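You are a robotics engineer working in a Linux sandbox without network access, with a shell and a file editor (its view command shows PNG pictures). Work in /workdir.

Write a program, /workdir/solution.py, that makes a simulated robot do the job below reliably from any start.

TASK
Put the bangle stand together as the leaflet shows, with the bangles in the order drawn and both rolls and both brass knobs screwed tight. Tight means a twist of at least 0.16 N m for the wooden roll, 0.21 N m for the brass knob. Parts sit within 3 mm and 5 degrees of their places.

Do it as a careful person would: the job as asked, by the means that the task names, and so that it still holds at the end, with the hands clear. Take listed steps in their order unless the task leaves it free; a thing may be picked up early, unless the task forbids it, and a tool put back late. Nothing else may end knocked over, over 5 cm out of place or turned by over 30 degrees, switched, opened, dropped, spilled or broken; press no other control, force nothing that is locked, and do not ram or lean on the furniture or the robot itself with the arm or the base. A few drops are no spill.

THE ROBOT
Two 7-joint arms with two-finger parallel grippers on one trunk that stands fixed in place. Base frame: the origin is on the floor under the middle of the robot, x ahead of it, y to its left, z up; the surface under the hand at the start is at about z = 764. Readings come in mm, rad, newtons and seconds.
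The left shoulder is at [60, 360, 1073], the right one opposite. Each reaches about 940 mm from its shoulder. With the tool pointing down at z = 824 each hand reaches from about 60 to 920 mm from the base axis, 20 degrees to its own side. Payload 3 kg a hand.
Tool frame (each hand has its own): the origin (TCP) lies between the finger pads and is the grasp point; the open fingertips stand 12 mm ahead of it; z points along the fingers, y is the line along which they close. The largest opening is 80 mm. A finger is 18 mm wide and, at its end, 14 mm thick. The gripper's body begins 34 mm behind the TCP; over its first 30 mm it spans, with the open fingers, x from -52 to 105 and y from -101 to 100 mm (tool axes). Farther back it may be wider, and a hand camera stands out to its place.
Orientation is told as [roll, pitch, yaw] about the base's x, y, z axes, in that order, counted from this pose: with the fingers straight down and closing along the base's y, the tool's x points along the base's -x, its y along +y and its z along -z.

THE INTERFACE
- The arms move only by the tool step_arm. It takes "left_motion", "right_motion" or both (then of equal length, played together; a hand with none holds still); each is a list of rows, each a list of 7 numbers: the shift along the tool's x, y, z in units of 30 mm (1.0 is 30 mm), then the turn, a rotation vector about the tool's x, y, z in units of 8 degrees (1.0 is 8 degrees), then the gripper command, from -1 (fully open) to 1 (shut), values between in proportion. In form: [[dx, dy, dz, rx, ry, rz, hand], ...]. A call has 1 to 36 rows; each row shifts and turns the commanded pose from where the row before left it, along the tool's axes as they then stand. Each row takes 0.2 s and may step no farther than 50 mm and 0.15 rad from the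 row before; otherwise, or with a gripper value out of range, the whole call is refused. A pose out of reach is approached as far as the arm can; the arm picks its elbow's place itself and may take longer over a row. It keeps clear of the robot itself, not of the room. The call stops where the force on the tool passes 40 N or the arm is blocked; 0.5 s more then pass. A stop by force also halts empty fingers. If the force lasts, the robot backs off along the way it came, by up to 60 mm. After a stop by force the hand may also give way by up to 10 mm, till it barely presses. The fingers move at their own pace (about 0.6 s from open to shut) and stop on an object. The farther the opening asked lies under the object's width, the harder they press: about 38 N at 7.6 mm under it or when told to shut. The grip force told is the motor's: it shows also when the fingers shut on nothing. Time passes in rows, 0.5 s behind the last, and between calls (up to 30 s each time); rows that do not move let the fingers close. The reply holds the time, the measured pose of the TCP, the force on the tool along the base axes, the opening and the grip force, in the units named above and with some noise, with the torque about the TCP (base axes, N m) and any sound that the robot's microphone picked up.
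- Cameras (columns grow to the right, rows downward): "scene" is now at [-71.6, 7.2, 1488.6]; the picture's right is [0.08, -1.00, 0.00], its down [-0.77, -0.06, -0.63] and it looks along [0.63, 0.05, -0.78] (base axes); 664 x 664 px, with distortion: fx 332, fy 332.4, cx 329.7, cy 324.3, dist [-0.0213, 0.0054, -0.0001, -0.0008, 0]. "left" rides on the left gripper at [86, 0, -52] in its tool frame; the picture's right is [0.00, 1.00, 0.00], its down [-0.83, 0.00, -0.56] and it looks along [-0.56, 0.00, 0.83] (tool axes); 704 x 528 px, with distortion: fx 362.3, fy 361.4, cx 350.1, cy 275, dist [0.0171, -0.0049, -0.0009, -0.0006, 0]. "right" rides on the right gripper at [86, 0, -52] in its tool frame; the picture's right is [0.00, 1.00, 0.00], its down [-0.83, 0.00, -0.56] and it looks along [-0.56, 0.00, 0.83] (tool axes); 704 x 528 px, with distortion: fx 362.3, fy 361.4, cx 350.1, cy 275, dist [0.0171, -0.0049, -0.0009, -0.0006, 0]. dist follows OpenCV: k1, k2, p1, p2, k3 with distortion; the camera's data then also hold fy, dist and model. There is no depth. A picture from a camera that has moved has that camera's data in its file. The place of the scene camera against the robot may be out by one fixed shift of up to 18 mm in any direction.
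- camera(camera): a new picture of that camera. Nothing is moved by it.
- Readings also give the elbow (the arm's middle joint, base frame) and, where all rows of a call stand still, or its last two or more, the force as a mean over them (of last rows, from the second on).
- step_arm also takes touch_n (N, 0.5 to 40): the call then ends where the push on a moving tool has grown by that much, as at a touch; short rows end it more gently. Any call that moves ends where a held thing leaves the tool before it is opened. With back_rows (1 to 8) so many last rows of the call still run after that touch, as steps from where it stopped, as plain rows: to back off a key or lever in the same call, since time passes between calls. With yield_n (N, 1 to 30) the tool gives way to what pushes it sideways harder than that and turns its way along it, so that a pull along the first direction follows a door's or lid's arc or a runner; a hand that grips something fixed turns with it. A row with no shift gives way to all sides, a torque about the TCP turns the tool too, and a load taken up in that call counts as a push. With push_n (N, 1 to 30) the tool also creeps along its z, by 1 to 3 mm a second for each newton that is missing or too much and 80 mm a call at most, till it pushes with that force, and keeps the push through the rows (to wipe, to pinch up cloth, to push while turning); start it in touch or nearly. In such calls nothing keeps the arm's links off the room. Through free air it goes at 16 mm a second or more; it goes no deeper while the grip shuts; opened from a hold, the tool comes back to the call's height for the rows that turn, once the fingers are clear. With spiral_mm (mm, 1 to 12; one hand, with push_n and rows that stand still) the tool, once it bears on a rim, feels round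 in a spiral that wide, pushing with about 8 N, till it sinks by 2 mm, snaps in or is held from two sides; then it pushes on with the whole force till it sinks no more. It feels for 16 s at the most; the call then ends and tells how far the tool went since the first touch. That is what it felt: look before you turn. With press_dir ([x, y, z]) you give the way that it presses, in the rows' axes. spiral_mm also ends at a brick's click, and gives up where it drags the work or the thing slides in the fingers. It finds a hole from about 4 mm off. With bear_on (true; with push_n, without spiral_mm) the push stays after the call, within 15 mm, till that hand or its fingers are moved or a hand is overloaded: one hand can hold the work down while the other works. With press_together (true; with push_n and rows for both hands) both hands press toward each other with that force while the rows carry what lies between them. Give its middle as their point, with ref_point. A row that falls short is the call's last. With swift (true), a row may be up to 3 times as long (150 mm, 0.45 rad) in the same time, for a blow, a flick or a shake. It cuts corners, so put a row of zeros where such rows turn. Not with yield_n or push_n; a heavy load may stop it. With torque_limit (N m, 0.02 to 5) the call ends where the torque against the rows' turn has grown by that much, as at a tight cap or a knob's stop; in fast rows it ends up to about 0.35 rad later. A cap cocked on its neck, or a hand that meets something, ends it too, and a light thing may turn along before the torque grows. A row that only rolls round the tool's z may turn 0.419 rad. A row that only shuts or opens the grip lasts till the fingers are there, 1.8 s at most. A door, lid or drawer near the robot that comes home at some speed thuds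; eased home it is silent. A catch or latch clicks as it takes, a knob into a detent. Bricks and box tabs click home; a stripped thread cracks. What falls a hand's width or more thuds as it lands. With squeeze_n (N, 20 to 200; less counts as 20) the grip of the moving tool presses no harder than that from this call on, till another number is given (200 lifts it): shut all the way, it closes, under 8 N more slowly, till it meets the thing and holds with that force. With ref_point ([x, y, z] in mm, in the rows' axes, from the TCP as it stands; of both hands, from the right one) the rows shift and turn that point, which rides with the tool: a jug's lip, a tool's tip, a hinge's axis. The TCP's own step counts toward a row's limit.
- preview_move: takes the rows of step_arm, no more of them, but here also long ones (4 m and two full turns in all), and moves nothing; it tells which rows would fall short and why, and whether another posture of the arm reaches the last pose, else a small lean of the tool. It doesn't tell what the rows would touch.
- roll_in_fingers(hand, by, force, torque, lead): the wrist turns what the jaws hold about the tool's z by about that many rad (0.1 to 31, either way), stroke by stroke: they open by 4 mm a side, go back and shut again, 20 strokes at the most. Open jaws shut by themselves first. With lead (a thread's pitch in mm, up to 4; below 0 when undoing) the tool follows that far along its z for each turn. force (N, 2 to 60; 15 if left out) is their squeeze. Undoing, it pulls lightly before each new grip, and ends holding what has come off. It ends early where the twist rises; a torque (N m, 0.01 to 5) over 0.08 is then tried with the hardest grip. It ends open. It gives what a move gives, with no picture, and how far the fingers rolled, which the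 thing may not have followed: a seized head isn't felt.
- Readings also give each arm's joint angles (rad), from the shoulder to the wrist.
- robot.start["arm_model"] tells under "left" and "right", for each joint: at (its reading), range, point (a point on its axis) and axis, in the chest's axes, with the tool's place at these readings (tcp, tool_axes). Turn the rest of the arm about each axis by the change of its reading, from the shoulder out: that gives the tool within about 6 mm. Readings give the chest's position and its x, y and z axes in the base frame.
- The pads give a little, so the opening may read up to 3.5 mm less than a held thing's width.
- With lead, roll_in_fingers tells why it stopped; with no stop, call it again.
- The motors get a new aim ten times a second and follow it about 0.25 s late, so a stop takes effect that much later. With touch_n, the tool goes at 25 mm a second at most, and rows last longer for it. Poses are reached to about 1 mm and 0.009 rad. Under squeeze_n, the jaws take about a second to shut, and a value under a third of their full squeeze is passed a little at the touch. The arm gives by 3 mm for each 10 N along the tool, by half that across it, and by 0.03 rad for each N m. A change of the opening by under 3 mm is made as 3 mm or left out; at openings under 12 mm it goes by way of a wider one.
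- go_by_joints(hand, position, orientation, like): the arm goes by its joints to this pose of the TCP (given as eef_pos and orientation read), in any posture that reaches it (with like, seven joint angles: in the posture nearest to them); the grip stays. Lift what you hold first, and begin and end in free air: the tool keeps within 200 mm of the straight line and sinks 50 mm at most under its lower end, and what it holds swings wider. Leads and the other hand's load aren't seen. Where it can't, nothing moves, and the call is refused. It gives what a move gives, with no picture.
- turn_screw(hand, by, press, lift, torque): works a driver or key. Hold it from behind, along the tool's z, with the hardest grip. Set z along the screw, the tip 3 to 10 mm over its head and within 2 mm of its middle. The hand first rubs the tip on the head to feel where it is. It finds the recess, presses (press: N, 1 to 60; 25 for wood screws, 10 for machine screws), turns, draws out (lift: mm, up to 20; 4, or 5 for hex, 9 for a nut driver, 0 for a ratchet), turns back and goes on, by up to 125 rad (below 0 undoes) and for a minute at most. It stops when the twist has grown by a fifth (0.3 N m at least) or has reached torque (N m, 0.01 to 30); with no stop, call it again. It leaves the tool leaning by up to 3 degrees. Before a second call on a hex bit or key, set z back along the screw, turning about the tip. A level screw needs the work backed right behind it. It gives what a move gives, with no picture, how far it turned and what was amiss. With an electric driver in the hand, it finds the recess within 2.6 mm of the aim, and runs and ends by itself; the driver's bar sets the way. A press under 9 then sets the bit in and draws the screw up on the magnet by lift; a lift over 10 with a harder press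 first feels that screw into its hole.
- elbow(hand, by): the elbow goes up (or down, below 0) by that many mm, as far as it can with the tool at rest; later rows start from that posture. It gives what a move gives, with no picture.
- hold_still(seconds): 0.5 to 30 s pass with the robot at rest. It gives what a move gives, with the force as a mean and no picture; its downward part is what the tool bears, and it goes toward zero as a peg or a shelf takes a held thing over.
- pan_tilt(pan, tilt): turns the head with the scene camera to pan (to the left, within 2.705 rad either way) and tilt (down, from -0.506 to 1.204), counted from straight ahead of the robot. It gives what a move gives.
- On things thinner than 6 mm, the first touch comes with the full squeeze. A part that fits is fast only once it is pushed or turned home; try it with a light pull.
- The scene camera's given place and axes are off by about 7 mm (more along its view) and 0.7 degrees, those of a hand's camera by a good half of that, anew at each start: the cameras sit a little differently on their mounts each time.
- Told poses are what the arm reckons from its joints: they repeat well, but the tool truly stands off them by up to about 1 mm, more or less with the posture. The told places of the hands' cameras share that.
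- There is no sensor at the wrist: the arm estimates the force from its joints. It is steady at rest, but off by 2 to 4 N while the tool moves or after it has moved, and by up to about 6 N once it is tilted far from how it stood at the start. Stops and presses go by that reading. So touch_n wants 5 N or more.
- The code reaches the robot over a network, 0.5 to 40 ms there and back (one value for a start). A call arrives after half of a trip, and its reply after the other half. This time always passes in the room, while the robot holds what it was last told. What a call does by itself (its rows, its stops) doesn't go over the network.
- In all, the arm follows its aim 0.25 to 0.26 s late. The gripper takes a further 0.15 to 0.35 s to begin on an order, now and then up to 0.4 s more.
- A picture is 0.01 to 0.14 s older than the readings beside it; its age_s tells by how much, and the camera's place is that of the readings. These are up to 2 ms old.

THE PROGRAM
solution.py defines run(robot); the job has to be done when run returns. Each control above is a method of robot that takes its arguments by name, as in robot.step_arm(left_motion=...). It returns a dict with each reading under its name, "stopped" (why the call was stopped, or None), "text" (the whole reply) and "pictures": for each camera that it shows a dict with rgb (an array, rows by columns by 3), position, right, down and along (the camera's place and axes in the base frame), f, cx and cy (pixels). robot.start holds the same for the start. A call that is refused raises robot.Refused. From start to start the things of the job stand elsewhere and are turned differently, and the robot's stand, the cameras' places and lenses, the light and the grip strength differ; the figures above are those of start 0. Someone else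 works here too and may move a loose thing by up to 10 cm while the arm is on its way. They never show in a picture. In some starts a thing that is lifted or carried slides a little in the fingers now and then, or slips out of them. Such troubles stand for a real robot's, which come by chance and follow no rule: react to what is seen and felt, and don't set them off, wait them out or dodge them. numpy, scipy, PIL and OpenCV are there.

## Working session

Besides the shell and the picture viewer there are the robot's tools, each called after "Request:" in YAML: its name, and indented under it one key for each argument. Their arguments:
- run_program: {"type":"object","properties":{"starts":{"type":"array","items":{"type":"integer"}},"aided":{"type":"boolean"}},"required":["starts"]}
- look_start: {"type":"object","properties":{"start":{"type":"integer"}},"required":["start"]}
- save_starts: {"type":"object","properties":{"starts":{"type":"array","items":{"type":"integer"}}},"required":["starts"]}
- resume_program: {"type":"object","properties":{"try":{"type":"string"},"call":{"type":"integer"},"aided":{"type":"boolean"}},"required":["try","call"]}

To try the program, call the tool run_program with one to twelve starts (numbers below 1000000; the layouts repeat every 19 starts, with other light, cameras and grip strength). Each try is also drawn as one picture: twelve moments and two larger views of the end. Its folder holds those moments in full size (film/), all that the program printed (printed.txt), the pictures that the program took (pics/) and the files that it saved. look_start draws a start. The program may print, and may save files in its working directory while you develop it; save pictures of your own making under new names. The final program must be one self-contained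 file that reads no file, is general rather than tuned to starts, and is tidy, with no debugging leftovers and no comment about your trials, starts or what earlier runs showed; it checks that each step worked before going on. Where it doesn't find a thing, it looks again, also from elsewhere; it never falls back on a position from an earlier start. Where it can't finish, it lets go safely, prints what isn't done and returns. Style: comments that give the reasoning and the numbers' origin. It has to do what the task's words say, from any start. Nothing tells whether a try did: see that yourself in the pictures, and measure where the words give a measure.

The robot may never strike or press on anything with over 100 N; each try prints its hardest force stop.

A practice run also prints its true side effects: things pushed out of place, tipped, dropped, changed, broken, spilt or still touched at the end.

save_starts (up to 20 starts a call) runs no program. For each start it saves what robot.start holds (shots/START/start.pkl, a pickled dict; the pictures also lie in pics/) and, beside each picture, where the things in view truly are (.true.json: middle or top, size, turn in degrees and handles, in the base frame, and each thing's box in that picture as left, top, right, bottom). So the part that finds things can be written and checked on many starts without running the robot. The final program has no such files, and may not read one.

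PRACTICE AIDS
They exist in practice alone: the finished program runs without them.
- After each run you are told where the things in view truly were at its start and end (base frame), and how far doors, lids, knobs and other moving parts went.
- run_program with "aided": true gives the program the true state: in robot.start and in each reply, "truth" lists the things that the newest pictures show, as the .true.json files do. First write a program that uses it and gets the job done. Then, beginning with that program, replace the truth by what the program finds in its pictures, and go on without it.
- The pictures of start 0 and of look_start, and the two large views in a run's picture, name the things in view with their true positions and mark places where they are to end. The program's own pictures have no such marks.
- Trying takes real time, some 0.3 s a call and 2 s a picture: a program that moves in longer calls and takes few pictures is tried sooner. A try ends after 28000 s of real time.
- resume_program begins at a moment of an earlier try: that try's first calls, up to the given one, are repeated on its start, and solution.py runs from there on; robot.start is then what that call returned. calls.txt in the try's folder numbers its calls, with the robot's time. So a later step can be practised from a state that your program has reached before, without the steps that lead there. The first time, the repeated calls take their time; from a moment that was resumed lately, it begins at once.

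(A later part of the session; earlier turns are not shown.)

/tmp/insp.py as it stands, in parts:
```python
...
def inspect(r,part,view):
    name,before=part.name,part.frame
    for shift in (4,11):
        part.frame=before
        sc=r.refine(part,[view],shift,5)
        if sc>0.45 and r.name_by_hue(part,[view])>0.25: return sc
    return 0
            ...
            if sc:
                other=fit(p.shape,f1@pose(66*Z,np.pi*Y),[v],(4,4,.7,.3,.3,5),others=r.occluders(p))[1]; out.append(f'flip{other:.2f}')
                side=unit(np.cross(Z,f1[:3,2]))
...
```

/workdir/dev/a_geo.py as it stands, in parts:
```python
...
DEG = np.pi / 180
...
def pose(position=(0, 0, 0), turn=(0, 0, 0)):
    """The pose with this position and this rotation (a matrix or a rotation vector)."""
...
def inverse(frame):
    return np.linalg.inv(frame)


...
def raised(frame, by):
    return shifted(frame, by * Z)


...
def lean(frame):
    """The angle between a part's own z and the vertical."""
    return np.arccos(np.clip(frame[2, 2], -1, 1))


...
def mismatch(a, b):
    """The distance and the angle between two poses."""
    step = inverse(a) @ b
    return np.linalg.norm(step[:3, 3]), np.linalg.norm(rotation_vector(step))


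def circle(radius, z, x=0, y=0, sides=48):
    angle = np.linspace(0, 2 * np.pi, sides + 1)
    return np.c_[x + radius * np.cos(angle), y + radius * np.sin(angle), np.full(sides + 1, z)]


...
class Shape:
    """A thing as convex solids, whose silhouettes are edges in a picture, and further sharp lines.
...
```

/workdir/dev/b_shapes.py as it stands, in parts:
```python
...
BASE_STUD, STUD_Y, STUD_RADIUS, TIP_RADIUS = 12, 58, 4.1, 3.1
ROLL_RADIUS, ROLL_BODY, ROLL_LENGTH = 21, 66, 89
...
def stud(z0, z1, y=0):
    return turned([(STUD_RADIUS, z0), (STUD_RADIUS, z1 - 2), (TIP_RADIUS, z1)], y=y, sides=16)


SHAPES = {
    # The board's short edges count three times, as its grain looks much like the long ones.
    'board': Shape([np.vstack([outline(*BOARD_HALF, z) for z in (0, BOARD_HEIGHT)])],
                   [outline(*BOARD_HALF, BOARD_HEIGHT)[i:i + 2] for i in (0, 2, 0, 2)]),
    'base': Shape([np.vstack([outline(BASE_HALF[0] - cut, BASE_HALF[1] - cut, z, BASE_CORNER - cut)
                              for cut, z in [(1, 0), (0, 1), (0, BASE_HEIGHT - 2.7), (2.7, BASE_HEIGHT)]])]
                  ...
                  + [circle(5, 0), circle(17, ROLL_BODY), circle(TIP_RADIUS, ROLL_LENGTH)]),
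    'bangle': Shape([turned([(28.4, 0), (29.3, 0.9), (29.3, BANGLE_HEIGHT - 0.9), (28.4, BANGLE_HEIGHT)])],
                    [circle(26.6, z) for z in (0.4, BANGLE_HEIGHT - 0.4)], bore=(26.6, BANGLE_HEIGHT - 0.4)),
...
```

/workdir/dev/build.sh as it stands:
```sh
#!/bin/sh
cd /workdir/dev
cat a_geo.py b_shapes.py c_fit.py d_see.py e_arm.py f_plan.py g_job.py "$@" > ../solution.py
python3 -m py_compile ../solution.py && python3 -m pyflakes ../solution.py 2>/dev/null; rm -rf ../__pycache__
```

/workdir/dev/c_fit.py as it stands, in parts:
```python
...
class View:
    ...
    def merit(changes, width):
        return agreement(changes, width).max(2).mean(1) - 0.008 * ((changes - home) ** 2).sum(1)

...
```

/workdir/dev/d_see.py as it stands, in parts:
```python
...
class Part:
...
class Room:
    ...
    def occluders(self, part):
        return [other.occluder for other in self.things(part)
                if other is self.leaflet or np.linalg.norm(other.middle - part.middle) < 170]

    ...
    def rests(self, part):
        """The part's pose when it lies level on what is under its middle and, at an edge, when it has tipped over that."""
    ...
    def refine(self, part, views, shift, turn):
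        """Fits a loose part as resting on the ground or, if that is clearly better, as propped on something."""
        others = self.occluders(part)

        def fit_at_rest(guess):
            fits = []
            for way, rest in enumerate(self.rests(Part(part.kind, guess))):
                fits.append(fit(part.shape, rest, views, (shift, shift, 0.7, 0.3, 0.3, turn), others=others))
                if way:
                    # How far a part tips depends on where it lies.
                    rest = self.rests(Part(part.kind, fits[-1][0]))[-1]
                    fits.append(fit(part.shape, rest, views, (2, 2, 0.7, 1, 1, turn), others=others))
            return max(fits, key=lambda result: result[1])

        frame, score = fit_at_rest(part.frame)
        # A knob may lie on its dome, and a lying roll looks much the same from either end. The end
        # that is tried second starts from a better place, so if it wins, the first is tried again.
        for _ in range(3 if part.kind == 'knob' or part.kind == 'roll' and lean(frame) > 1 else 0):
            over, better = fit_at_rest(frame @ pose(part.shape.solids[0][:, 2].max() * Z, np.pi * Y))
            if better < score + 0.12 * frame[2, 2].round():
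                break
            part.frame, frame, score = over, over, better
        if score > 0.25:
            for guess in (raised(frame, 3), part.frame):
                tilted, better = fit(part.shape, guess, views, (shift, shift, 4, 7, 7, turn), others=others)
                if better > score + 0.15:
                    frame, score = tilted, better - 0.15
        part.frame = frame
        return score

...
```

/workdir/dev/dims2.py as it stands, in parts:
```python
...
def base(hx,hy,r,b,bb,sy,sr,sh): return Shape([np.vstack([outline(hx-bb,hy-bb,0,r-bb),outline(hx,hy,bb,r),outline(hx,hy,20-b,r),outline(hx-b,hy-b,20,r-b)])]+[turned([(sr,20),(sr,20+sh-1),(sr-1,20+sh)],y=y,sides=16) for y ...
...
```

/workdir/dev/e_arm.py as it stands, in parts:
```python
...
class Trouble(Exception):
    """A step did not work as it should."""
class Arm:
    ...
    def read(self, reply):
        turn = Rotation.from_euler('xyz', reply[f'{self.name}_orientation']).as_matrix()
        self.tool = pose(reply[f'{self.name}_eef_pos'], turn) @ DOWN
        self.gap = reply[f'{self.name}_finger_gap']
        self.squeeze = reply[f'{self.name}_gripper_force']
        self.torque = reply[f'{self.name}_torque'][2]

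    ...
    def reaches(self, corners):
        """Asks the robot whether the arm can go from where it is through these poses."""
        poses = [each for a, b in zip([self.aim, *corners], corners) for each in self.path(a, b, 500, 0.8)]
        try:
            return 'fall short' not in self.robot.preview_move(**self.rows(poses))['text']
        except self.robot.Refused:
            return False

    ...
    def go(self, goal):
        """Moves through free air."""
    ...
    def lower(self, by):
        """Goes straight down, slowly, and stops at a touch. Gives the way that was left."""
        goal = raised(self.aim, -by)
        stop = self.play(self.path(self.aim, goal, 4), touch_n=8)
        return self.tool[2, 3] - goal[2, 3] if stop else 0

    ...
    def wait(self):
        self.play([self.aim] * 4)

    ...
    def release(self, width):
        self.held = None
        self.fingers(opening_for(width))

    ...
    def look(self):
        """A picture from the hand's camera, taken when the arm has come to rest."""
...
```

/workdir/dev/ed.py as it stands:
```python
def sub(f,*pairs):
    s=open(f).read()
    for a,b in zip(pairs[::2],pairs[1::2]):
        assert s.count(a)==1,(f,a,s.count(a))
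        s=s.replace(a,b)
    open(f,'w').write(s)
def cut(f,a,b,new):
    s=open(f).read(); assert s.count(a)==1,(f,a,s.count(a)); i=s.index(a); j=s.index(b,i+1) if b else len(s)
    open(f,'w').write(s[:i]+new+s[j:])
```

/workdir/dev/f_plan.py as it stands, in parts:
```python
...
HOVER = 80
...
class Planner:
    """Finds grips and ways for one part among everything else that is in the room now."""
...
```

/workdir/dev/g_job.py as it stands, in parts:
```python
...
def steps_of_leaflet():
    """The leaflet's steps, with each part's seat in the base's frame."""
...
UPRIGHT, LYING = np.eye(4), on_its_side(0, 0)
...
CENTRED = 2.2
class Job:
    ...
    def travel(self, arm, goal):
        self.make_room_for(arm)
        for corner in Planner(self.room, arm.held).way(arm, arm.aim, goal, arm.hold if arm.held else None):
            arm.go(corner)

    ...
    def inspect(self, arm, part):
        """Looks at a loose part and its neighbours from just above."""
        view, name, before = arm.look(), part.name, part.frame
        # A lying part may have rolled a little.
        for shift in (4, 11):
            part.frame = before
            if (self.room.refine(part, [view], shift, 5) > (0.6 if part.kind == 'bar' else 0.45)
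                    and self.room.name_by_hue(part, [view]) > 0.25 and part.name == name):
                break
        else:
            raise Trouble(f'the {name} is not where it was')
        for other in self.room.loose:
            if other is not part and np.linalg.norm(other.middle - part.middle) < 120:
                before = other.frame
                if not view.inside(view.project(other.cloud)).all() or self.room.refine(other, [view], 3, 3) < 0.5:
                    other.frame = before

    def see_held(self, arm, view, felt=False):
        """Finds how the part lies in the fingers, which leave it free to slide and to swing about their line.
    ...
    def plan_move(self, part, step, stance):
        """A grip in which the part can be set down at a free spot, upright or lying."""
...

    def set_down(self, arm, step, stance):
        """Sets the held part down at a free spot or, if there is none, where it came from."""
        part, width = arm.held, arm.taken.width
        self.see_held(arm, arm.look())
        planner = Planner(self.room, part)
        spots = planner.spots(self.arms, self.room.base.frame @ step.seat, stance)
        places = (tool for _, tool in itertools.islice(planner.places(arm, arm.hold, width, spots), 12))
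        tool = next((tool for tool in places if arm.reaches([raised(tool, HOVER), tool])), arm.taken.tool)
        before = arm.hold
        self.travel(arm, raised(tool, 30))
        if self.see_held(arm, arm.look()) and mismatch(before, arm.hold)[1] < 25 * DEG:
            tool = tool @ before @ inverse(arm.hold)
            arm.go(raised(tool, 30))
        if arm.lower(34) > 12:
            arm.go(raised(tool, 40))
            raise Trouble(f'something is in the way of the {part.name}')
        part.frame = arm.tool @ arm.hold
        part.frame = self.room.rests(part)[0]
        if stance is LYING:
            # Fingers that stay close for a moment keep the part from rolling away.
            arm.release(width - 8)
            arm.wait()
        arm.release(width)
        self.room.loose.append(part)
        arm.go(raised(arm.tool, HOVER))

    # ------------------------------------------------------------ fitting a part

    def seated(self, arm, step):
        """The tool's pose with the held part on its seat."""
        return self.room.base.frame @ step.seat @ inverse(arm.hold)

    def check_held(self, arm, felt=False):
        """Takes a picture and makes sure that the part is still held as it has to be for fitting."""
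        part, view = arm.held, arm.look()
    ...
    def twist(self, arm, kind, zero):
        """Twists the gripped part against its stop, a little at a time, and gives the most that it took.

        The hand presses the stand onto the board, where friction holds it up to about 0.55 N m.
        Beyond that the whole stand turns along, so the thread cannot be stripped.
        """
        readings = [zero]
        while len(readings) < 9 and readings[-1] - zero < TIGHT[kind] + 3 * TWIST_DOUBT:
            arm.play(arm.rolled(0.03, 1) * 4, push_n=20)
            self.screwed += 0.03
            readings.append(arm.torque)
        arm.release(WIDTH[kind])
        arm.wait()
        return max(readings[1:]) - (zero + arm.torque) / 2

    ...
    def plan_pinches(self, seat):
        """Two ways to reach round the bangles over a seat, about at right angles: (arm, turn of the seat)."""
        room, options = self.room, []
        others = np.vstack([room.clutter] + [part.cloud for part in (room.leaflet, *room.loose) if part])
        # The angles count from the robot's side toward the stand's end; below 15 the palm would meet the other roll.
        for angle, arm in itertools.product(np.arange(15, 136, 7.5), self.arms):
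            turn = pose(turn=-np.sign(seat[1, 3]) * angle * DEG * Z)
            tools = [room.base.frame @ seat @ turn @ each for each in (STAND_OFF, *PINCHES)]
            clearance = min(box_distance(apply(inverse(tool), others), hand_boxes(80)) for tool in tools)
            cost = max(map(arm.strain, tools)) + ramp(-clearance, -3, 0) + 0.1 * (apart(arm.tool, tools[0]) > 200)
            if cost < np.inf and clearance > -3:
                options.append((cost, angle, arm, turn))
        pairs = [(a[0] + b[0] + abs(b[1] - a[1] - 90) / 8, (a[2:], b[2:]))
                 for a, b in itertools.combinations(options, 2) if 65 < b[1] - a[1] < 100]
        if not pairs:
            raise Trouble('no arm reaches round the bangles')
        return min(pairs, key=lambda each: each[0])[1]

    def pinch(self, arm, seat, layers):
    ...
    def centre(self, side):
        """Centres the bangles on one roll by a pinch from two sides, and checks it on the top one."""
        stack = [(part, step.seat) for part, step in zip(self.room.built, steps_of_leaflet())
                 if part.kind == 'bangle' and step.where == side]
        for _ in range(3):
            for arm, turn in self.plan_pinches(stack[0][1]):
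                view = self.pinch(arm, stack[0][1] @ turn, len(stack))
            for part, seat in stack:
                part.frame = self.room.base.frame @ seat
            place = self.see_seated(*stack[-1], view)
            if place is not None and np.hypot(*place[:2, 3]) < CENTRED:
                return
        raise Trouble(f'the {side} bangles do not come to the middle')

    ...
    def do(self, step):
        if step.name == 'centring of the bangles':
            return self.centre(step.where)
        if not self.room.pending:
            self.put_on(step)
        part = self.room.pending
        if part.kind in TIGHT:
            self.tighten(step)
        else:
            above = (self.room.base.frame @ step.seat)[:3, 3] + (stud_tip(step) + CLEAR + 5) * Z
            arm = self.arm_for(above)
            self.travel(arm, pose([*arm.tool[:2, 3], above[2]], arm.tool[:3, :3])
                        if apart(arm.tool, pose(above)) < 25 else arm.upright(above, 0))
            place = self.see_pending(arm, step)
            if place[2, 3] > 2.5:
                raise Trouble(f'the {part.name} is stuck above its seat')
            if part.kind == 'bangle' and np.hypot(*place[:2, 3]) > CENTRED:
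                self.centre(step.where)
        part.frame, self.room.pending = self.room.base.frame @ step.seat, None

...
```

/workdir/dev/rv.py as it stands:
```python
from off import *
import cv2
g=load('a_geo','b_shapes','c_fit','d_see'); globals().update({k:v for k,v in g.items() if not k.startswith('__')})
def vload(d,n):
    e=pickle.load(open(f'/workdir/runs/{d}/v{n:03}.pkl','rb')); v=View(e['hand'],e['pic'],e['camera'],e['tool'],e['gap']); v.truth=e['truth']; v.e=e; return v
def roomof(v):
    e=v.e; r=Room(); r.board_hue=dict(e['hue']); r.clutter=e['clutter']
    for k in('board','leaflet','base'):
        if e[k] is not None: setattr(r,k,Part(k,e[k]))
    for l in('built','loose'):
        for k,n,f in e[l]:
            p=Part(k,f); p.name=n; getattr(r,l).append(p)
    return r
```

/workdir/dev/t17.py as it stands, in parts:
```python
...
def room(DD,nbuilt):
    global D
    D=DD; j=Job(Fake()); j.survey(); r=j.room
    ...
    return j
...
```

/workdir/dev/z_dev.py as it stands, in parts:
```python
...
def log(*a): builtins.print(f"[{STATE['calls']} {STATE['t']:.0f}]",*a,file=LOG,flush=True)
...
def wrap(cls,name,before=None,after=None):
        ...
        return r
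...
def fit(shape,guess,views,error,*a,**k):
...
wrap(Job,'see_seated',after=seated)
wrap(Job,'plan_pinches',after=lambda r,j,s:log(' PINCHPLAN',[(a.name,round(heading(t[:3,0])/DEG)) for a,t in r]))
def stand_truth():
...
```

View /workdir/v/m.png

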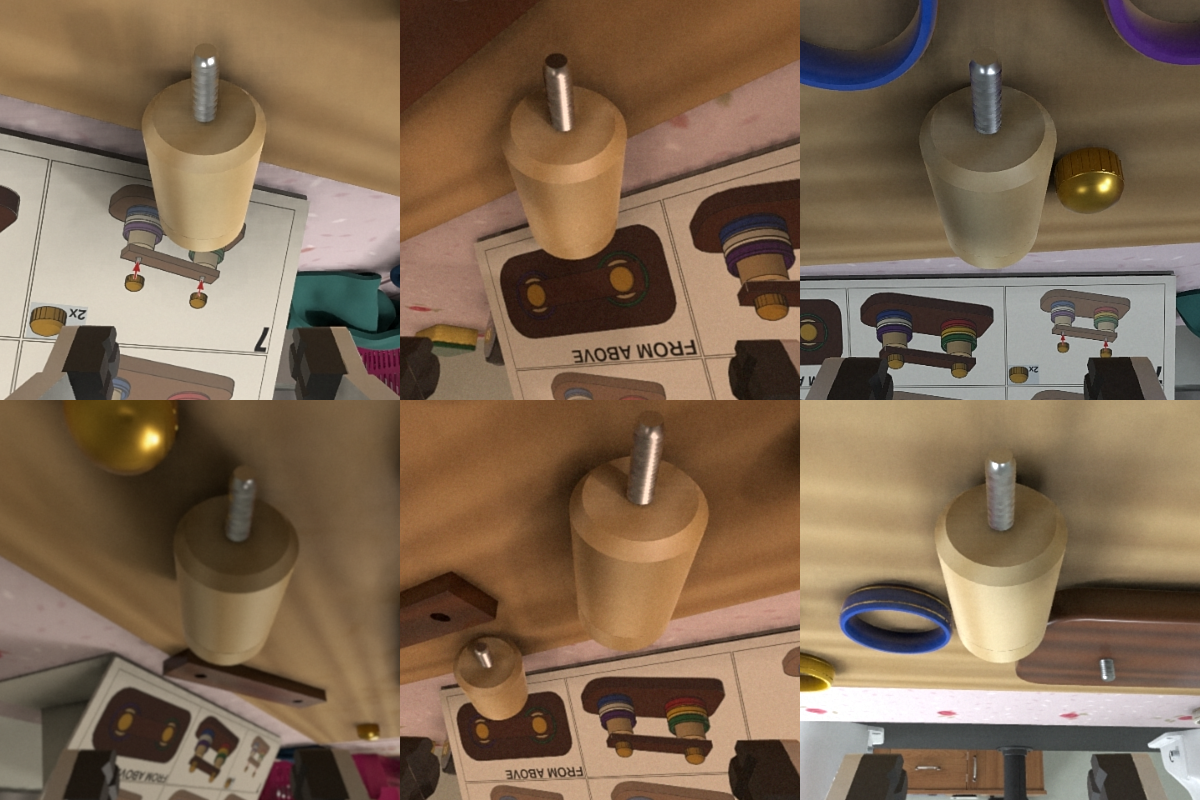

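```bash
cd /workdir/dev && export OMP_NUM_THREADS=1 OPENBLAS_NUM_THREADS=1 && python3 - <<'E'
from ed import *
sub('b_shapes.py','''    'bangle': Shape(''','''    'stud': Shape([stud(ROLL_BODY, ROLL_LENGTH)], [circle(TIP_RADIUS, ROLL_LENGTH)]),
    'bangle': Shape(''')
cut('d_see.py','''        frame, score = fit_at_rest(part.frame)
''','''        if score > 0.25:''','''        def merit(frame, score):
            # A knob seldom lies on its dome. A roll's body looks much the same from either end, so its stud decides.
            if part.kind == 'knob':
                return score + 0.06 * frame[2, 2].round()
            hiding = [*others, (part.shape, frame, -0.25)]
            return score + 0.25 * fit(SHAPES['stud'], frame, views, (0.7, 0.7, 0.7, 0.1, 0.1, 0.1), others=hiding)[1]

        frame, score = fit_at_rest(part.frame)
        # The end that is tried second starts from a better place, so if it wins, the first is tried again.
        for _ in range(3 if part.kind == 'knob' or part.kind == 'roll' and lean(frame) > 1 else 0):
            over, better = fit_at_rest(frame @ pose(part.shape.solids[0][:, 2].max() * Z, np.pi * Y))
            if merit(over, better) <= merit(frame, score):
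                break
            part.frame, frame, score = over, over, better
''')
s=open('/tmp/insp.py').read()
s=s.replace("other=fit(p.shape,f1@pose(66*Z,np.pi*Y),[v],(4,4,.7,.3,.3,5),others=r.occluders(p))[1]; out.append(f'flip{other:.2f}')",
"f2,other=fit(p.shape,f1@pose(66*Z,np.pi*Y),[v],(4,4,.7,.3,.3,5),others=r.occluders(p)); st=[fit(SHAPES['stud'],f,[v],(.7,.7,.7,.1,.1,.1),others=[*r.occluders(p),(p.shape,f,-.25)])[1] for f in (f1,f2)]; out.append(f'flip{other:.2f} stud {st[0]:.2f} {st[1]:.2f} margin {sc-other+.25*(st[0]-st[1]):.2f}')")
open('/tmp/insp.py','w').write(s)
E
(timeout 570 python3 /tmp/insp.py 0 >/tmp/a.txt & timeout 570 python3 /tmp/insp.py 1 > /tmp/b.txt; wait); cat /tmp/a.txt /tmp/b.txt | grep margin | sort -k9,9n | head -14; echo; grep -hE '/[12][0-9]' /tmp/a.txt /tmp/b.txt; cat /tmp/a.txt /tmp/b.txt | wc -l
```

```text
213 5 0.64/1 flip0.62 stud 0.34 0.00 margin 0.11 0.65/1 0.65/1 0.64/1 0.64/1 - -
240 26 0.61/1 flip0.59 stud 0.36 0.00 margin 0.11 0.62/1 0.61/1 0.61/1 0.61/1 - -
219 26 0.59/1 flip0.57 stud 0.40 0.00 margin 0.12 0.59/1 0.59/1 0.59/1 0.59/1 - -
219 5 0.66/1 flip0.62 stud 0.32 0.00 margin 0.12 0.65/1 0.66/1 0.66/1 0.62/28 - -
234 22 0.59/1 flip0.44 stud 0.00 0.12 margin 0.12 0.59/1 0.60/1 0.60/1 0.60/1 - -
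228 10 0.65/0 flip0.63 stud 0.47 0.00 margin 0.14 0.61/0 0.66/0 0.65/0 0.65/0 - -
242 5 0.57/1 flip0.50 stud 0.30 0.00 margin 0.15 0.56/1 0.57/1 0.57/1 0.50/27 - -
224 5 0.67/1 flip0.63 stud 0.54 0.00 margin 0.17 0.67/1 0.67/1 0.67/1 0.67/1 0.67/1 -
239 5 0.69/1 flip0.51 stud 0.00 0.06 margin 0.17 0.58/2 0.69/1 0.51/27 0.69/1 0.55/2 -
240 5 0.68/1 flip0.50 stud 0.00 0.06 margin 0.17 0.69/1 0.68/1 0.70/1 0.69/1 0.69/1 -
245 8 0.69/0 flip0.49 stud 0.00 0.12 margin 0.17 0.69/0 0.69/0 0.69/0 0.69/0 0.69/0 -
219 8 0.66/1 flip0.61 stud 0.53 0.00 margin 0.18 0.65/1 0.65/1 0.65/1 0.65/1 - -
220 5 0.70/1 flip0.51 stud 0.00 0.04 margin 0.18 0.70/1 0.69/1 0.70/1 0.69/1 0.70/1 -
234 5 0.62/1 flip0.43 stud 0.00 0.08 margin 0.18 0.63/1 0.63/1 0.63/1 0.63/1 - -

219 5 0.66/1 flip0.62 stud 0.32 0.00 margin 0.12 0.65/1 0.66/1 0.66/1 0.62/28 - -
239 5 0.69/1 flip0.51 stud 0.00 0.06 margin 0.17 0.58/2 0.69/1 0.51/27 0.69/1 0.55/2 -
242 5 0.57/1 flip0.50 stud 0.30 0.00 margin 0.15 0.56/1 0.57/1 0.57/1 0.50/27 - -
61
```

```bash
cd /workdir/dev && export OMP_NUM_THREADS=1 OPENBLAS_NUM_THREADS=1 && python3 - <<'E'
from ed import *
sub('g_job.py','''        # A lying part may have rolled a little.
        for shift in (4, 11):
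            part.frame = before
            if (self.room.refine(part, [view], shift, 5) > (0.6 if part.kind == 'bar' else 0.45)
''','''        # A lying part may have rolled a little; once it is found, a second fit settles how it lies.
        for shift in (4, 11):
            part.frame = before
            self.room.refine(part, [view], shift, 5)
            if (self.room.refine(part, [view], 3, 4) > (0.6 if part.kind == 'bar' else 0.45)
''')
cut('g_job.py','    def set_down(','    # ------------------------------------------------------------ fitting a part','''    def set_down(self, arm, step, stance):
        """Sets the held part down at a free spot or, if there is none or it is blocked, where it came from."""
        part, width = arm.held, arm.taken.width
        self.see_held(arm, arm.look())
        planner = Planner(self.room, part)
        spots = planner.spots(self.arms, self.room.base.frame @ step.seat, stance)
        places = (tool for _, tool in itertools.islice(planner.places(arm, arm.hold, width, spots), 12))
        tool = next((tool for tool in places if arm.reaches([raised(tool, HOVER), tool])), arm.taken.tool)
        blocked = not self.ground_held(arm, tool)
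        if blocked:
            arm.go(raised(arm.tool, 15))
            self.ground_held(arm, arm.taken.tool)
        part.frame = arm.tool @ arm.hold
        part.frame = self.room.rests(part)[0]
        if lean(part.frame) > 1:
            # Fingers that stay close for a moment keep the part from rolling away.
            arm.release(width - 8)
            arm.wait()
        arm.release(width)
        self.room.loose.append(part)
        arm.go(raised(arm.tool, HOVER))
        if blocked:
            raise Trouble(f'the {part.name} met something where it was to be set down')

    def ground_held(self, arm, tool):
        """Brings the held part down until it touches. Tells whether it did so near the tool's given pose."""
        before = arm.hold
        self.travel(arm, raised(tool, 30))
        if self.see_held(arm, arm.look()) and mismatch(before, arm.hold)[1] < 25 * DEG:
            arm.go(raised(tool @ before @ inverse(arm.hold), 30))
        return arm.lower(34) < 12

''')
s=open('/tmp/insp.py').read()
s=s.replace("sc=r.refine(part,[view],shift,5)","r.refine(part,[view],shift,5); sc=r.refine(part,[view],3,4)")
open('/tmp/insp.py','w').write(s)
E
(timeout 570 python3 /tmp/insp.py 0 >/tmp/a.txt & timeout 570 python3 /tmp/insp.py 1 > /tmp/b.txt; wait); grep -hE '/([3-9]|[1-9][0-9])' /tmp/a.txt /tmp/b.txt; cat /tmp/a.txt /tmp/b.txt | wc -l; cat /tmp/a.txt /tmp/b.txt | grep -o ' -' | wc -l
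```

```text
212 5 0.00/86
228 5 0.00/59
240 8 0.77/1 flip0.53 stud 0.34 0.00 margin 0.32 0.77/1 0.77/1 0.77/1 0.77/1 0.52/28 -
61
88
```

```bash
cd /workdir/dev && cat t16.py; ls ../runs/023_start228 | head; grep -B12 SURVEY ../runs/023_start228/log.txt | grep look
```

```text
# offline: redo the first survey of survey-only runs; print errors, save room.pk
from rv import *
for D in sorted(glob.glob('/workdir/runs/01[56]_*'))[int(sys.argv[1]):int(sys.argv[2])]:
    d=os.path.basename(D); V=[vload(d,n) for n in range(1,5)]; room=Room(); t0=time.time(); ok=room.take_in(V); TT=[t for v in V for t in v.truth or []]; o=[]
    for p in room.things():
        c=apply(p.frame,[96.5,0,0] if p.kind=='leaflet' else p.shape.middle); t=min([t for t in TT if t['name'].endswith(p.name)],key=lambda t:np.linalg.norm(c[:2]-t['centre'][:2]))
        e=np.linalg.norm(c[:2]-t['centre'][:2]); dz=c[2]-t['centre'][2]
        if p.kind!='leaflet' and (e>2.5 or abs(dz)>2.5 or abs(lean(p.frame)/DEG-t['tilt'])>2.5 or t['tilt']%90): o.append(f"{p.name[:4]} e{e:.0f} dz{dz:.0f} L{lean(p.frame)/DEG:.0f}/{t['tilt']}")
    print(d[-3:],ok,len(room.loose),f'{time.time()-t0:.0f}s',' | '.join(o),flush=True)
    pickle.dump(dict(board=room.board.frame,leaflet=room.leaflet.frame,base=room.base.frame,loose=[(p.kind,p.name,p.frame) for p in room.loose],clutter=room.clutter,hue=room.board_hue),open(f'{D}/room.pk','wb'))
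calls.txt
film
film.png
log.txt
pics
printed.txt
solution.py
v001.pkl
v002.pkl
v003.pkl
[12 16]   look 2 l[699.8, 149.8, 1080.3] sw[-0.0, 12.0] roll1.02
[18 25]   look 3 r[584.3, -234.8, 1079.7] sw[-0.0, 34.0] roll-0.86
[21 29]   look 4 r[699.2, -189.6, 1079.7] sw[-0.0, 12.0] roll-0.98
[37 80]   look 7 l[639.7, 291.2, 1078.9] sw[0.0, 12.0] roll0.88
[43 89]   look 8 r[515.4, -195.0, 1081.2] sw[0.0, 34.0] roll-0.89
[47 91]   look 9 r[641.0, -149.6, 1080.3] sw[0.0, 12.0] roll-1.05
[932 1263]   look 120 r[603.7, -74.4, 1077.1] sw[-0.0, 34.0] roll-0.94
[936 1266]   look 121 r[680.2, -28.9, 1079.4] sw[-0.0, 12.0] roll-1.16
```

```bash
cd /workdir/dev && export OMP_NUM_THREADS=1 OPENBLAS_NUM_THREADS=1 && sed -e "s#glob.glob('/workdir/runs/01\[56\]_\*')#glob.glob('/workdir/runs/01[56789]_*')+glob.glob('/workdir/runs/02[34]_*')#" -e "s#\[int(sys.argv\[1\]):int(sys.argv\[2\])\]#[int(sys.argv[1])::2]#" -e '/pickle.dump/d' t16.py > t18.py && (timeout 1500 python3 t18.py 0 >/tmp/a.txt 2>&1 & timeout 1500 python3 t18.py 1 > /tmp/b.txt 2>&1; wait); sort /tmp/a.txt /tmp/b.txt | cut -c1-170
```

```text
Still running in the background as job /tmp/bash_jobs.1000/5a60c14923f0 (pid 10078).
```

```bash
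cat /tmp/bash_jobs.1000/5a60c14923f0/stdout
```

```text
190 True 11 48s whit e2 dz-0 L12/12
191 True 11 53s base e3 dz0 L0/0 | yell e3 dz0 L0/0
192 True 11 53s whit e1 dz-0 L12/12
193 True 11 51s 
194 True 11 57s 
195 True 11 52s base e3 dz-1 L0/0 | knob e3 dz1 L0/0 | roll e3 dz-0 L90/90 | roll e24 dz-1 L90/90
196 True 11 63s 
197 True 11 52s knob e3 dz1 L0/0
198 True 11 46s gree e2 dz-0 L11/11
199 True 11 54s bar e4 dz-1 L0/0 | whit e4 dz-1 L15/16 | knob e3 dz0 L0/0
200 True 11 50s 
201 True 11 49s whit e1 dz-1 L11/11 | gree e0 dz-0 L10/10
202 True 11 60s red  e3 dz0 L0/0 | gree e3 dz-0 L10/10
203 True 11 40s whit e3 dz-0 L0/0 | red  e3 dz0 L0/0 | gree e3 dz0 L0/0
204 True 11 63s whit e0 dz-0 L10/9
205 True 11 63s bar e3 dz-1 L0/0 | knob e3 dz1 L0/0 | roll e4 dz-0 L90/90
206 True 11 58s whit e3 dz0 L0/0
207 True 11 59s 
208 True 11 55s whit e2 dz-0 L16/15 | yell e3 dz-0 L0/0 | knob e3 dz1 L0/0 | roll e3 dz1 L0/0
210 True 11 57s 
211 True 11 61s base e3 dz-1 L0/0 | bar e3 dz-1 L0/0 | red  e4 dz0 L0/0 | whit e4 dz0 L12/12 | gree e5 dz0 L0/0 | knob e4 dz1 L0/0 | roll e4 dz-0 L90/90 | roll e3 dz-1 L9
212 True 11 57s 
213 True 11 60s 
214 True 11 57s 
217 True 11 49s gree e1 dz-1 L11/11
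218 True 11 44s whit e1 dz-0 L16/16
219 True 11 48s 
220 True 11 48s whit e3 dz-1 L11/11 | gree e2 dz0 L10/10 | roll e3 dz-0 L90/90
222 True 11 42s 
224 True 11 54s 
227 True 11 50s whit e1 dz-0 L16/15
228 True 11 55s whit e1 dz-0 L12/12
234 True 11 66s 
235 True 11 59s gree e3 dz-0 L0/0
239 True 11 52s whit e1 dz-1 L11/11 | gree e0 dz-1 L10/10
240 True 11 55s gree e1 dz-0 L10/10
242 True 11 63s whit e1 dz-0 L10/9
244 True 11 56s 
245 True 11 52s 
```

```bash
cd /workdir/runs; grep -il crack 0*/log.txt; grep -ho "\['[^]]*\(sound\|heard\|thud\)[^]]*\]" 01[789]*/log.txt 02[34]*/log.txt | cut -c1-80 | sort | uniq -c; sh() { awk -v a=$2 -v b=$3 '{n=substr($1,2)+0} n>=a && n<=b' $1/log.txt | sed -e 's/ q \[[^]]*\]//' | cut -c1-170; }; n=$(grep -m1 "TWIST" 024_start240/log.txt | sed -e 's/^\[\([0-9]*\).*/\1/'); sh 024_start240 $((n-14)) $n | grep -v fit1; grep -E "PRINT|END" 024_start240/log.txt 024_start242/log.txt| cut -c1-120
```

```text
      7 ['heard: thud']
      1 ['left hand out of reach, approached as far as the arm can: row 12 (row 12: the 
[139 219]    . l 1 1s  [599.4, 27.2, 863.4] F [-1.0, 0.7, -4.8] Tz 0.11 g 52.8 0.1  
[140 220]    . l 1 1s  [599.6, 26.9, 863.8] F [-1.2, 0.7, -4.3] Tz 0.08 g 52.8 0.0  
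[141 220]   look 19 l[599.6, 26.9, 863.8] sw[-0.0, -0.0] roll1.22
[141 220]  ONSTAND roll [-0.4, 0.2, 1.5] lean0.2 screwed18.44
[142 221]    . l 1 1s  [598.1, 26.9, 853.3] F [-0.2, 1.4, -2.6] Tz 0.12 g 52.8 0.1  
[143 222]    . l 1 3s  [598.3, 26.9, 854.4] F [0.1, 1.5, -2.9] Tz 0.01 g 40.8 29.8  
[144 224]    . l 4 5s {'push_n': 20} [599.3, 26.6, 851.9] F [-6.6, 7.0, 18.1] Tz 0.05 g 40.8 30.0  
[145 225]    . l 4 5s {'push_n': 20} [599.6, 26.5, 851.2] F [-5.4, 5.6, 19.0] Tz 0.08 g 40.8 29.7  
[146 226]    . l 4 5s {'push_n': 20} [599.8, 26.4, 851.2] F [-6.1, 5.1, 20.1] Tz 0.12 g 40.8 30.3  
[147 228]    . l 4 6s {'push_n': 20} [599.9, 26.3, 851.2] F [-5.6, 3.2, 20.8] Tz 0.09 g 40.8 30.4  
[148 229]    . l 4 5s {'push_n': 20} [600.0, 26.3, 851.2] F [-5.5, 3.6, 20.2] Tz 0.07 g 40.8 29.9  
[149 230]    . l 4 6s {'push_n': 20} [600.1, 26.2, 851.2] F [-2.3, 2.3, 19.1] Tz 0.1 g 40.8 30.0  
[150 232]    . l 4 5s {'push_n': 20} [600.1, 26.2, 851.2] F [-3.6, 1.8, 20.8] Tz 0.05 g 40.8 29.8  
[151 233]    . l 4 6s {'push_n': 20} [600.4, 26.0, 851.2] F [-4.2, 1.0, 20.7] Tz 0.04 g 40.8 30.0  
[152 235]    . l 1 6s  [600.1, 26.6, 851.3] F [-0.8, -0.3, -2.1] Tz 0.03 g 52.8 0.0  
[153 236]    . l 4 2s  [600.1, 26.6, 851.4] F [-0.7, -0.2, -2.1] Tz 0.03 g 52.8 0.0  
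[153 236]  TWIST -0.03 zero 0.26
024_start240/log.txt:[207 297] PRINT The left roll took twists of 0.69 0.3 N m.
024_start240/log.txt:[376 514] PRINT The right roll took twists of 0.1 0.25 0.34 N m.
024_start240/log.txt:[390 532] PRINT Trying again, as the red bangle slipped out of the fingers.
024_start240/log.txt:[550 753] PRINT Trying again, as the white bangle slipped out of the fingers.
024_start240/log.txt:[645 906] PRINT Trying again, as the green bangle slipped out of the fingers.
024_start240/log.txt:[758 1070] PRINT Trying again, as the fingers did not get the purple bangle.
024_start240/log.txt:[1057 1468] PRINT The left knob took twists of 0.41 0.3 N m.
024_start240/log.txt:[1072 1489] PRINT Trying again, as the knob slipped out of the fingers.
024_start240/log.txt:[1263 1762] PRINT The right knob took twists of 0.37 0.34 N m.
024_start240/log.txt:[1360 1882] END real 5097
024_start242/log.txt:[39 97] PRINT Trying again, as the roll slipped out of the fingers.
024_start242/log.txt:[208 337] PRINT The left roll took twists of 0.25 0.44 N m.
024_start242/log.txt:[343 509] PRINT The right roll took twists of 0.3 0.32 N m.
024_start242/log.txt:[896 1190] PRINT The left knob took twists of 0.18 0.32 0.28 N m.
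024_start242/log.txt:[1075 1430] PRINT The right knob took twists of 0.42 0.47 N m.
024_start242/log.txt:[1170 1551] END real 4236
```

```bash
cd /workdir/runs; sh() { awk -v a=$2 -v b=$3 '{n=substr($1,2)+0} n>=a && n<=b' $1/log.txt | sed -e 's/ q \[[^]]*\]//' | cut -c1-170; }; sh 024_start240 168 207 | grep -v 'fit1 base' | grep -E "push_n|TWIST|ONSTAND|fit1  | l 4 "; grep -B1 -A1 "heard: thud" 01[789]*/log.txt 02[34]*/log.txt | grep -v '^--' | sed -e 's/ F \[.* g / /' -e 's/q \[[^]]*\]//' | cut -c1-190 | grep -E "thud|PRINT"
```

```text
[168 254]     fit1  0.61 moved[-0.9, -0.7, -0.9] 0.1deg roll@[598.0, 27.5, 837.1] lean0.1 err[-0.0, -0.5, -0.9] tilt0 yaw-13.0 
[168 254]  ONSTAND roll [-0.9, -0.6, 0.8] lean0.1 screwed23.08
[171 257]    . l 4 8s {'push_n': 15, 'torque_limit': 0.3} [598.0, 27.8, 852.6] F [-4.7, 3.4, 13.6] Tz 0.19 g 41.0 30.2  
[172 264]    . l 36 32s {'push_n': 18, 'torque_limit': 0.3} [598.6, 26.7, 850.1] F [-3.3, 2.2, -2.8] Tz 0.13 g 40.9 29.6 stopped in row 23 (left hand): the torque grew by
[174 266]    . l 4 2s  [598.6, 26.7, 850.1] F [-3.6, 2.0, -2.9] Tz 0.13 g 52.9 0.0  
[177 267]     fit1  0.69 moved[-0.2, 0.6, -0.6] 0.1deg roll@[598.6, 27.7, 836.7] lean0.0 err[-0.4, 0.7, -1.3] tilt0 yaw-138.0 
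[177 267]  ONSTAND roll [-0.2, 0.5, 0.3] lean0.1 screwed25.37
[180 271]    . l 4 7s {'push_n': 20} [599.9, 27.1, 851.0] F [-5.1, 4.2, 19.6] Tz 0.21 g 40.8 30.1  
[181 272]    . l 4 6s {'push_n': 20} [600.1, 26.9, 850.0] F [-4.9, 1.6, 18.7] Tz 0.42 g 40.9 29.9  
[182 274]    . l 4 6s {'push_n': 20} [600.2, 26.5, 849.9] F [-6.8, 2.4, 20.0] Tz 0.81 g 41.1 29.8  
[184 277]    . l 4 2s  [600.2, 26.6, 850.0] F [-1.7, 0.4, -2.0] Tz 0.11 g 53.1 0.1  
[184 277]  TWIST 0.69 zero 0.13
[189 280]     fit1  0.58 moved[-0.8, -0.4, -0.1] 0.1deg roll@[600.2, 27.3, 836.7] lean0.1 err[0.2, 0.3, -1.3] tilt0 yaw-139.0 
[189 280]  ONSTAND roll [-0.7, -0.4, 0.2] lean0.0 screwed25.46
[193 284]    . l 36 5s {'push_n': 18, 'torque_limit': 0.3} [596.6, 27.4, 852.5] F [-2.3, 0.2, -3.1] Tz -0.04 g 40.9 29.8 stopped in row 3 (left hand): the torque grew by 
[195 287]    . l 4 2s  [597.4, 27.0, 852.6] F [-1.2, -0.4, -3.1] Tz 0.0 g 52.9 0.1  
[198 288]     fit1  0.57 moved[-0.7, -0.8, 0.1] 0.1deg roll@[597.6, 27.1, 836.8] lean0.1 err[0.6, 0.1, -1.2] tilt0 yaw-139.0 
[198 288]  ONSTAND roll [-0.7, -0.8, 0.3] lean0.1 screwed25.48
[201 292]    . l 4 7s {'push_n': 20} [599.2, 26.6, 852.5] F [-6.9, 5.0, 19.4] Tz 0.33 g 40.9 29.8  
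[203 295]    . l 4 2s  [599.1, 26.8, 852.5] F [-1.2, 0.4, -1.7] Tz 0.05 g 52.9 0.1  
[203 295]  TWIST 0.30 zero 0.0
[207 297]     fit1  0.58 moved[-0.8, -1.0, 0.2] 0.0deg roll@[598.8, 26.6, 836.8] lean0.1 err[-0.2, -0.4, -1.2] tilt0 yaw-140.0 
[207 297]  ONSTAND roll [-0.8, -1.0, 0.4] lean0.0 screwed25.51
017_start213/log.txt-[388 543] PRINT Trying again, as the blue bangle slipped out of the fingers.
018_start220/log.txt:[360 535]    . l 1 3s  [328.8, 479.4, 1081.2] 80.0 0.1   ['heard: thud']
019_start224/log.txt-[523 770] PRINT Trying again, as the yellow bangle slipped out of the fingers.
019_start227/log.txt-[445 633] PRINT Trying again, as the white bangle slipped out of the fingers.
024_start240/log.txt-[390 532] PRINT Trying again, as the red bangle slipped out of the fingers.
024_start240/log.txt-[550 753] PRINT Trying again, as the white bangle slipped out of the fingers.
024_start240/log.txt-[645 906] PRINT Trying again, as the green bangle slipped out of the fingers.
```

```bash
cd /workdir/dev && python3 - <<'E'
from ed import *
sub('g_job.py','''        if not pairs:
            raise Trouble('no arm reaches round the bangles')
        return min(pairs, key=lambda each: each[0])[1]
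''','''        return min(pairs, key=lambda each: each[0])[1] if pairs else None
''','''            for arm, turn in self.plan_pinches(stack[0][1]):
''','''            pinches = self.plan_pinches(stack[0][1])
            if not pinches:
                raise Trouble(f'no arm reaches round the {side} bangles')
            for arm, turn in pinches:
''','''            if part.kind == 'bangle' and np.hypot(*place[:2, 3]) > CENTRED:
                self.centre(step.where)
''','''            # The next bangle needs a rim to lie on. If loose parts are in the hand's way, this is left for the end.
            if part.kind == 'bangle' and np.hypot(*place[:2, 3]) > CENTRED and self.plan_pinches(step.seat):
                self.centre(step.where)
''','''about at right angles: (arm, turn of the seat)."""''','''about at right angles: (arm, turn of the seat), or None."""''',
'''friction holds it up to about 0.55 N m.''','''friction holds it up to about 0.6 N m.''')
sub('z_dev.py',"for a,t in r]))","for a,t in r or []]))")
E
cat > x_flip.py <<'E'


def flip_once(r,j,arm,part):
    if os.getcwd()[-3:] in('250','254') and part.kind=='roll' and lean(part.frame)>1 and STATE.get('flips',0)<1:
        p=j.plan_move(Part('roll',part.frame@pose(ROLL_BODY*Z,np.pi*Y)),steps_of_leaflet()[0],UPRIGHT) if False else 1
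        part.frame=part.frame@pose(ROLL_BODY*Z,np.pi*Y); log('FORCED FLIP')
wrap(Job,'inspect',after=flip_once)
_gh=Job.ground_held
def gh(j,arm,tool):
    r=_gh(j,arm,tool); log(' GROUND',r)
    if not r or STATE['calls']>120: STATE['flips']=1
    return r
Job.ground_held=gh
E
./build.sh z_dev.py x_flip.py
```

```text
(no output)
```

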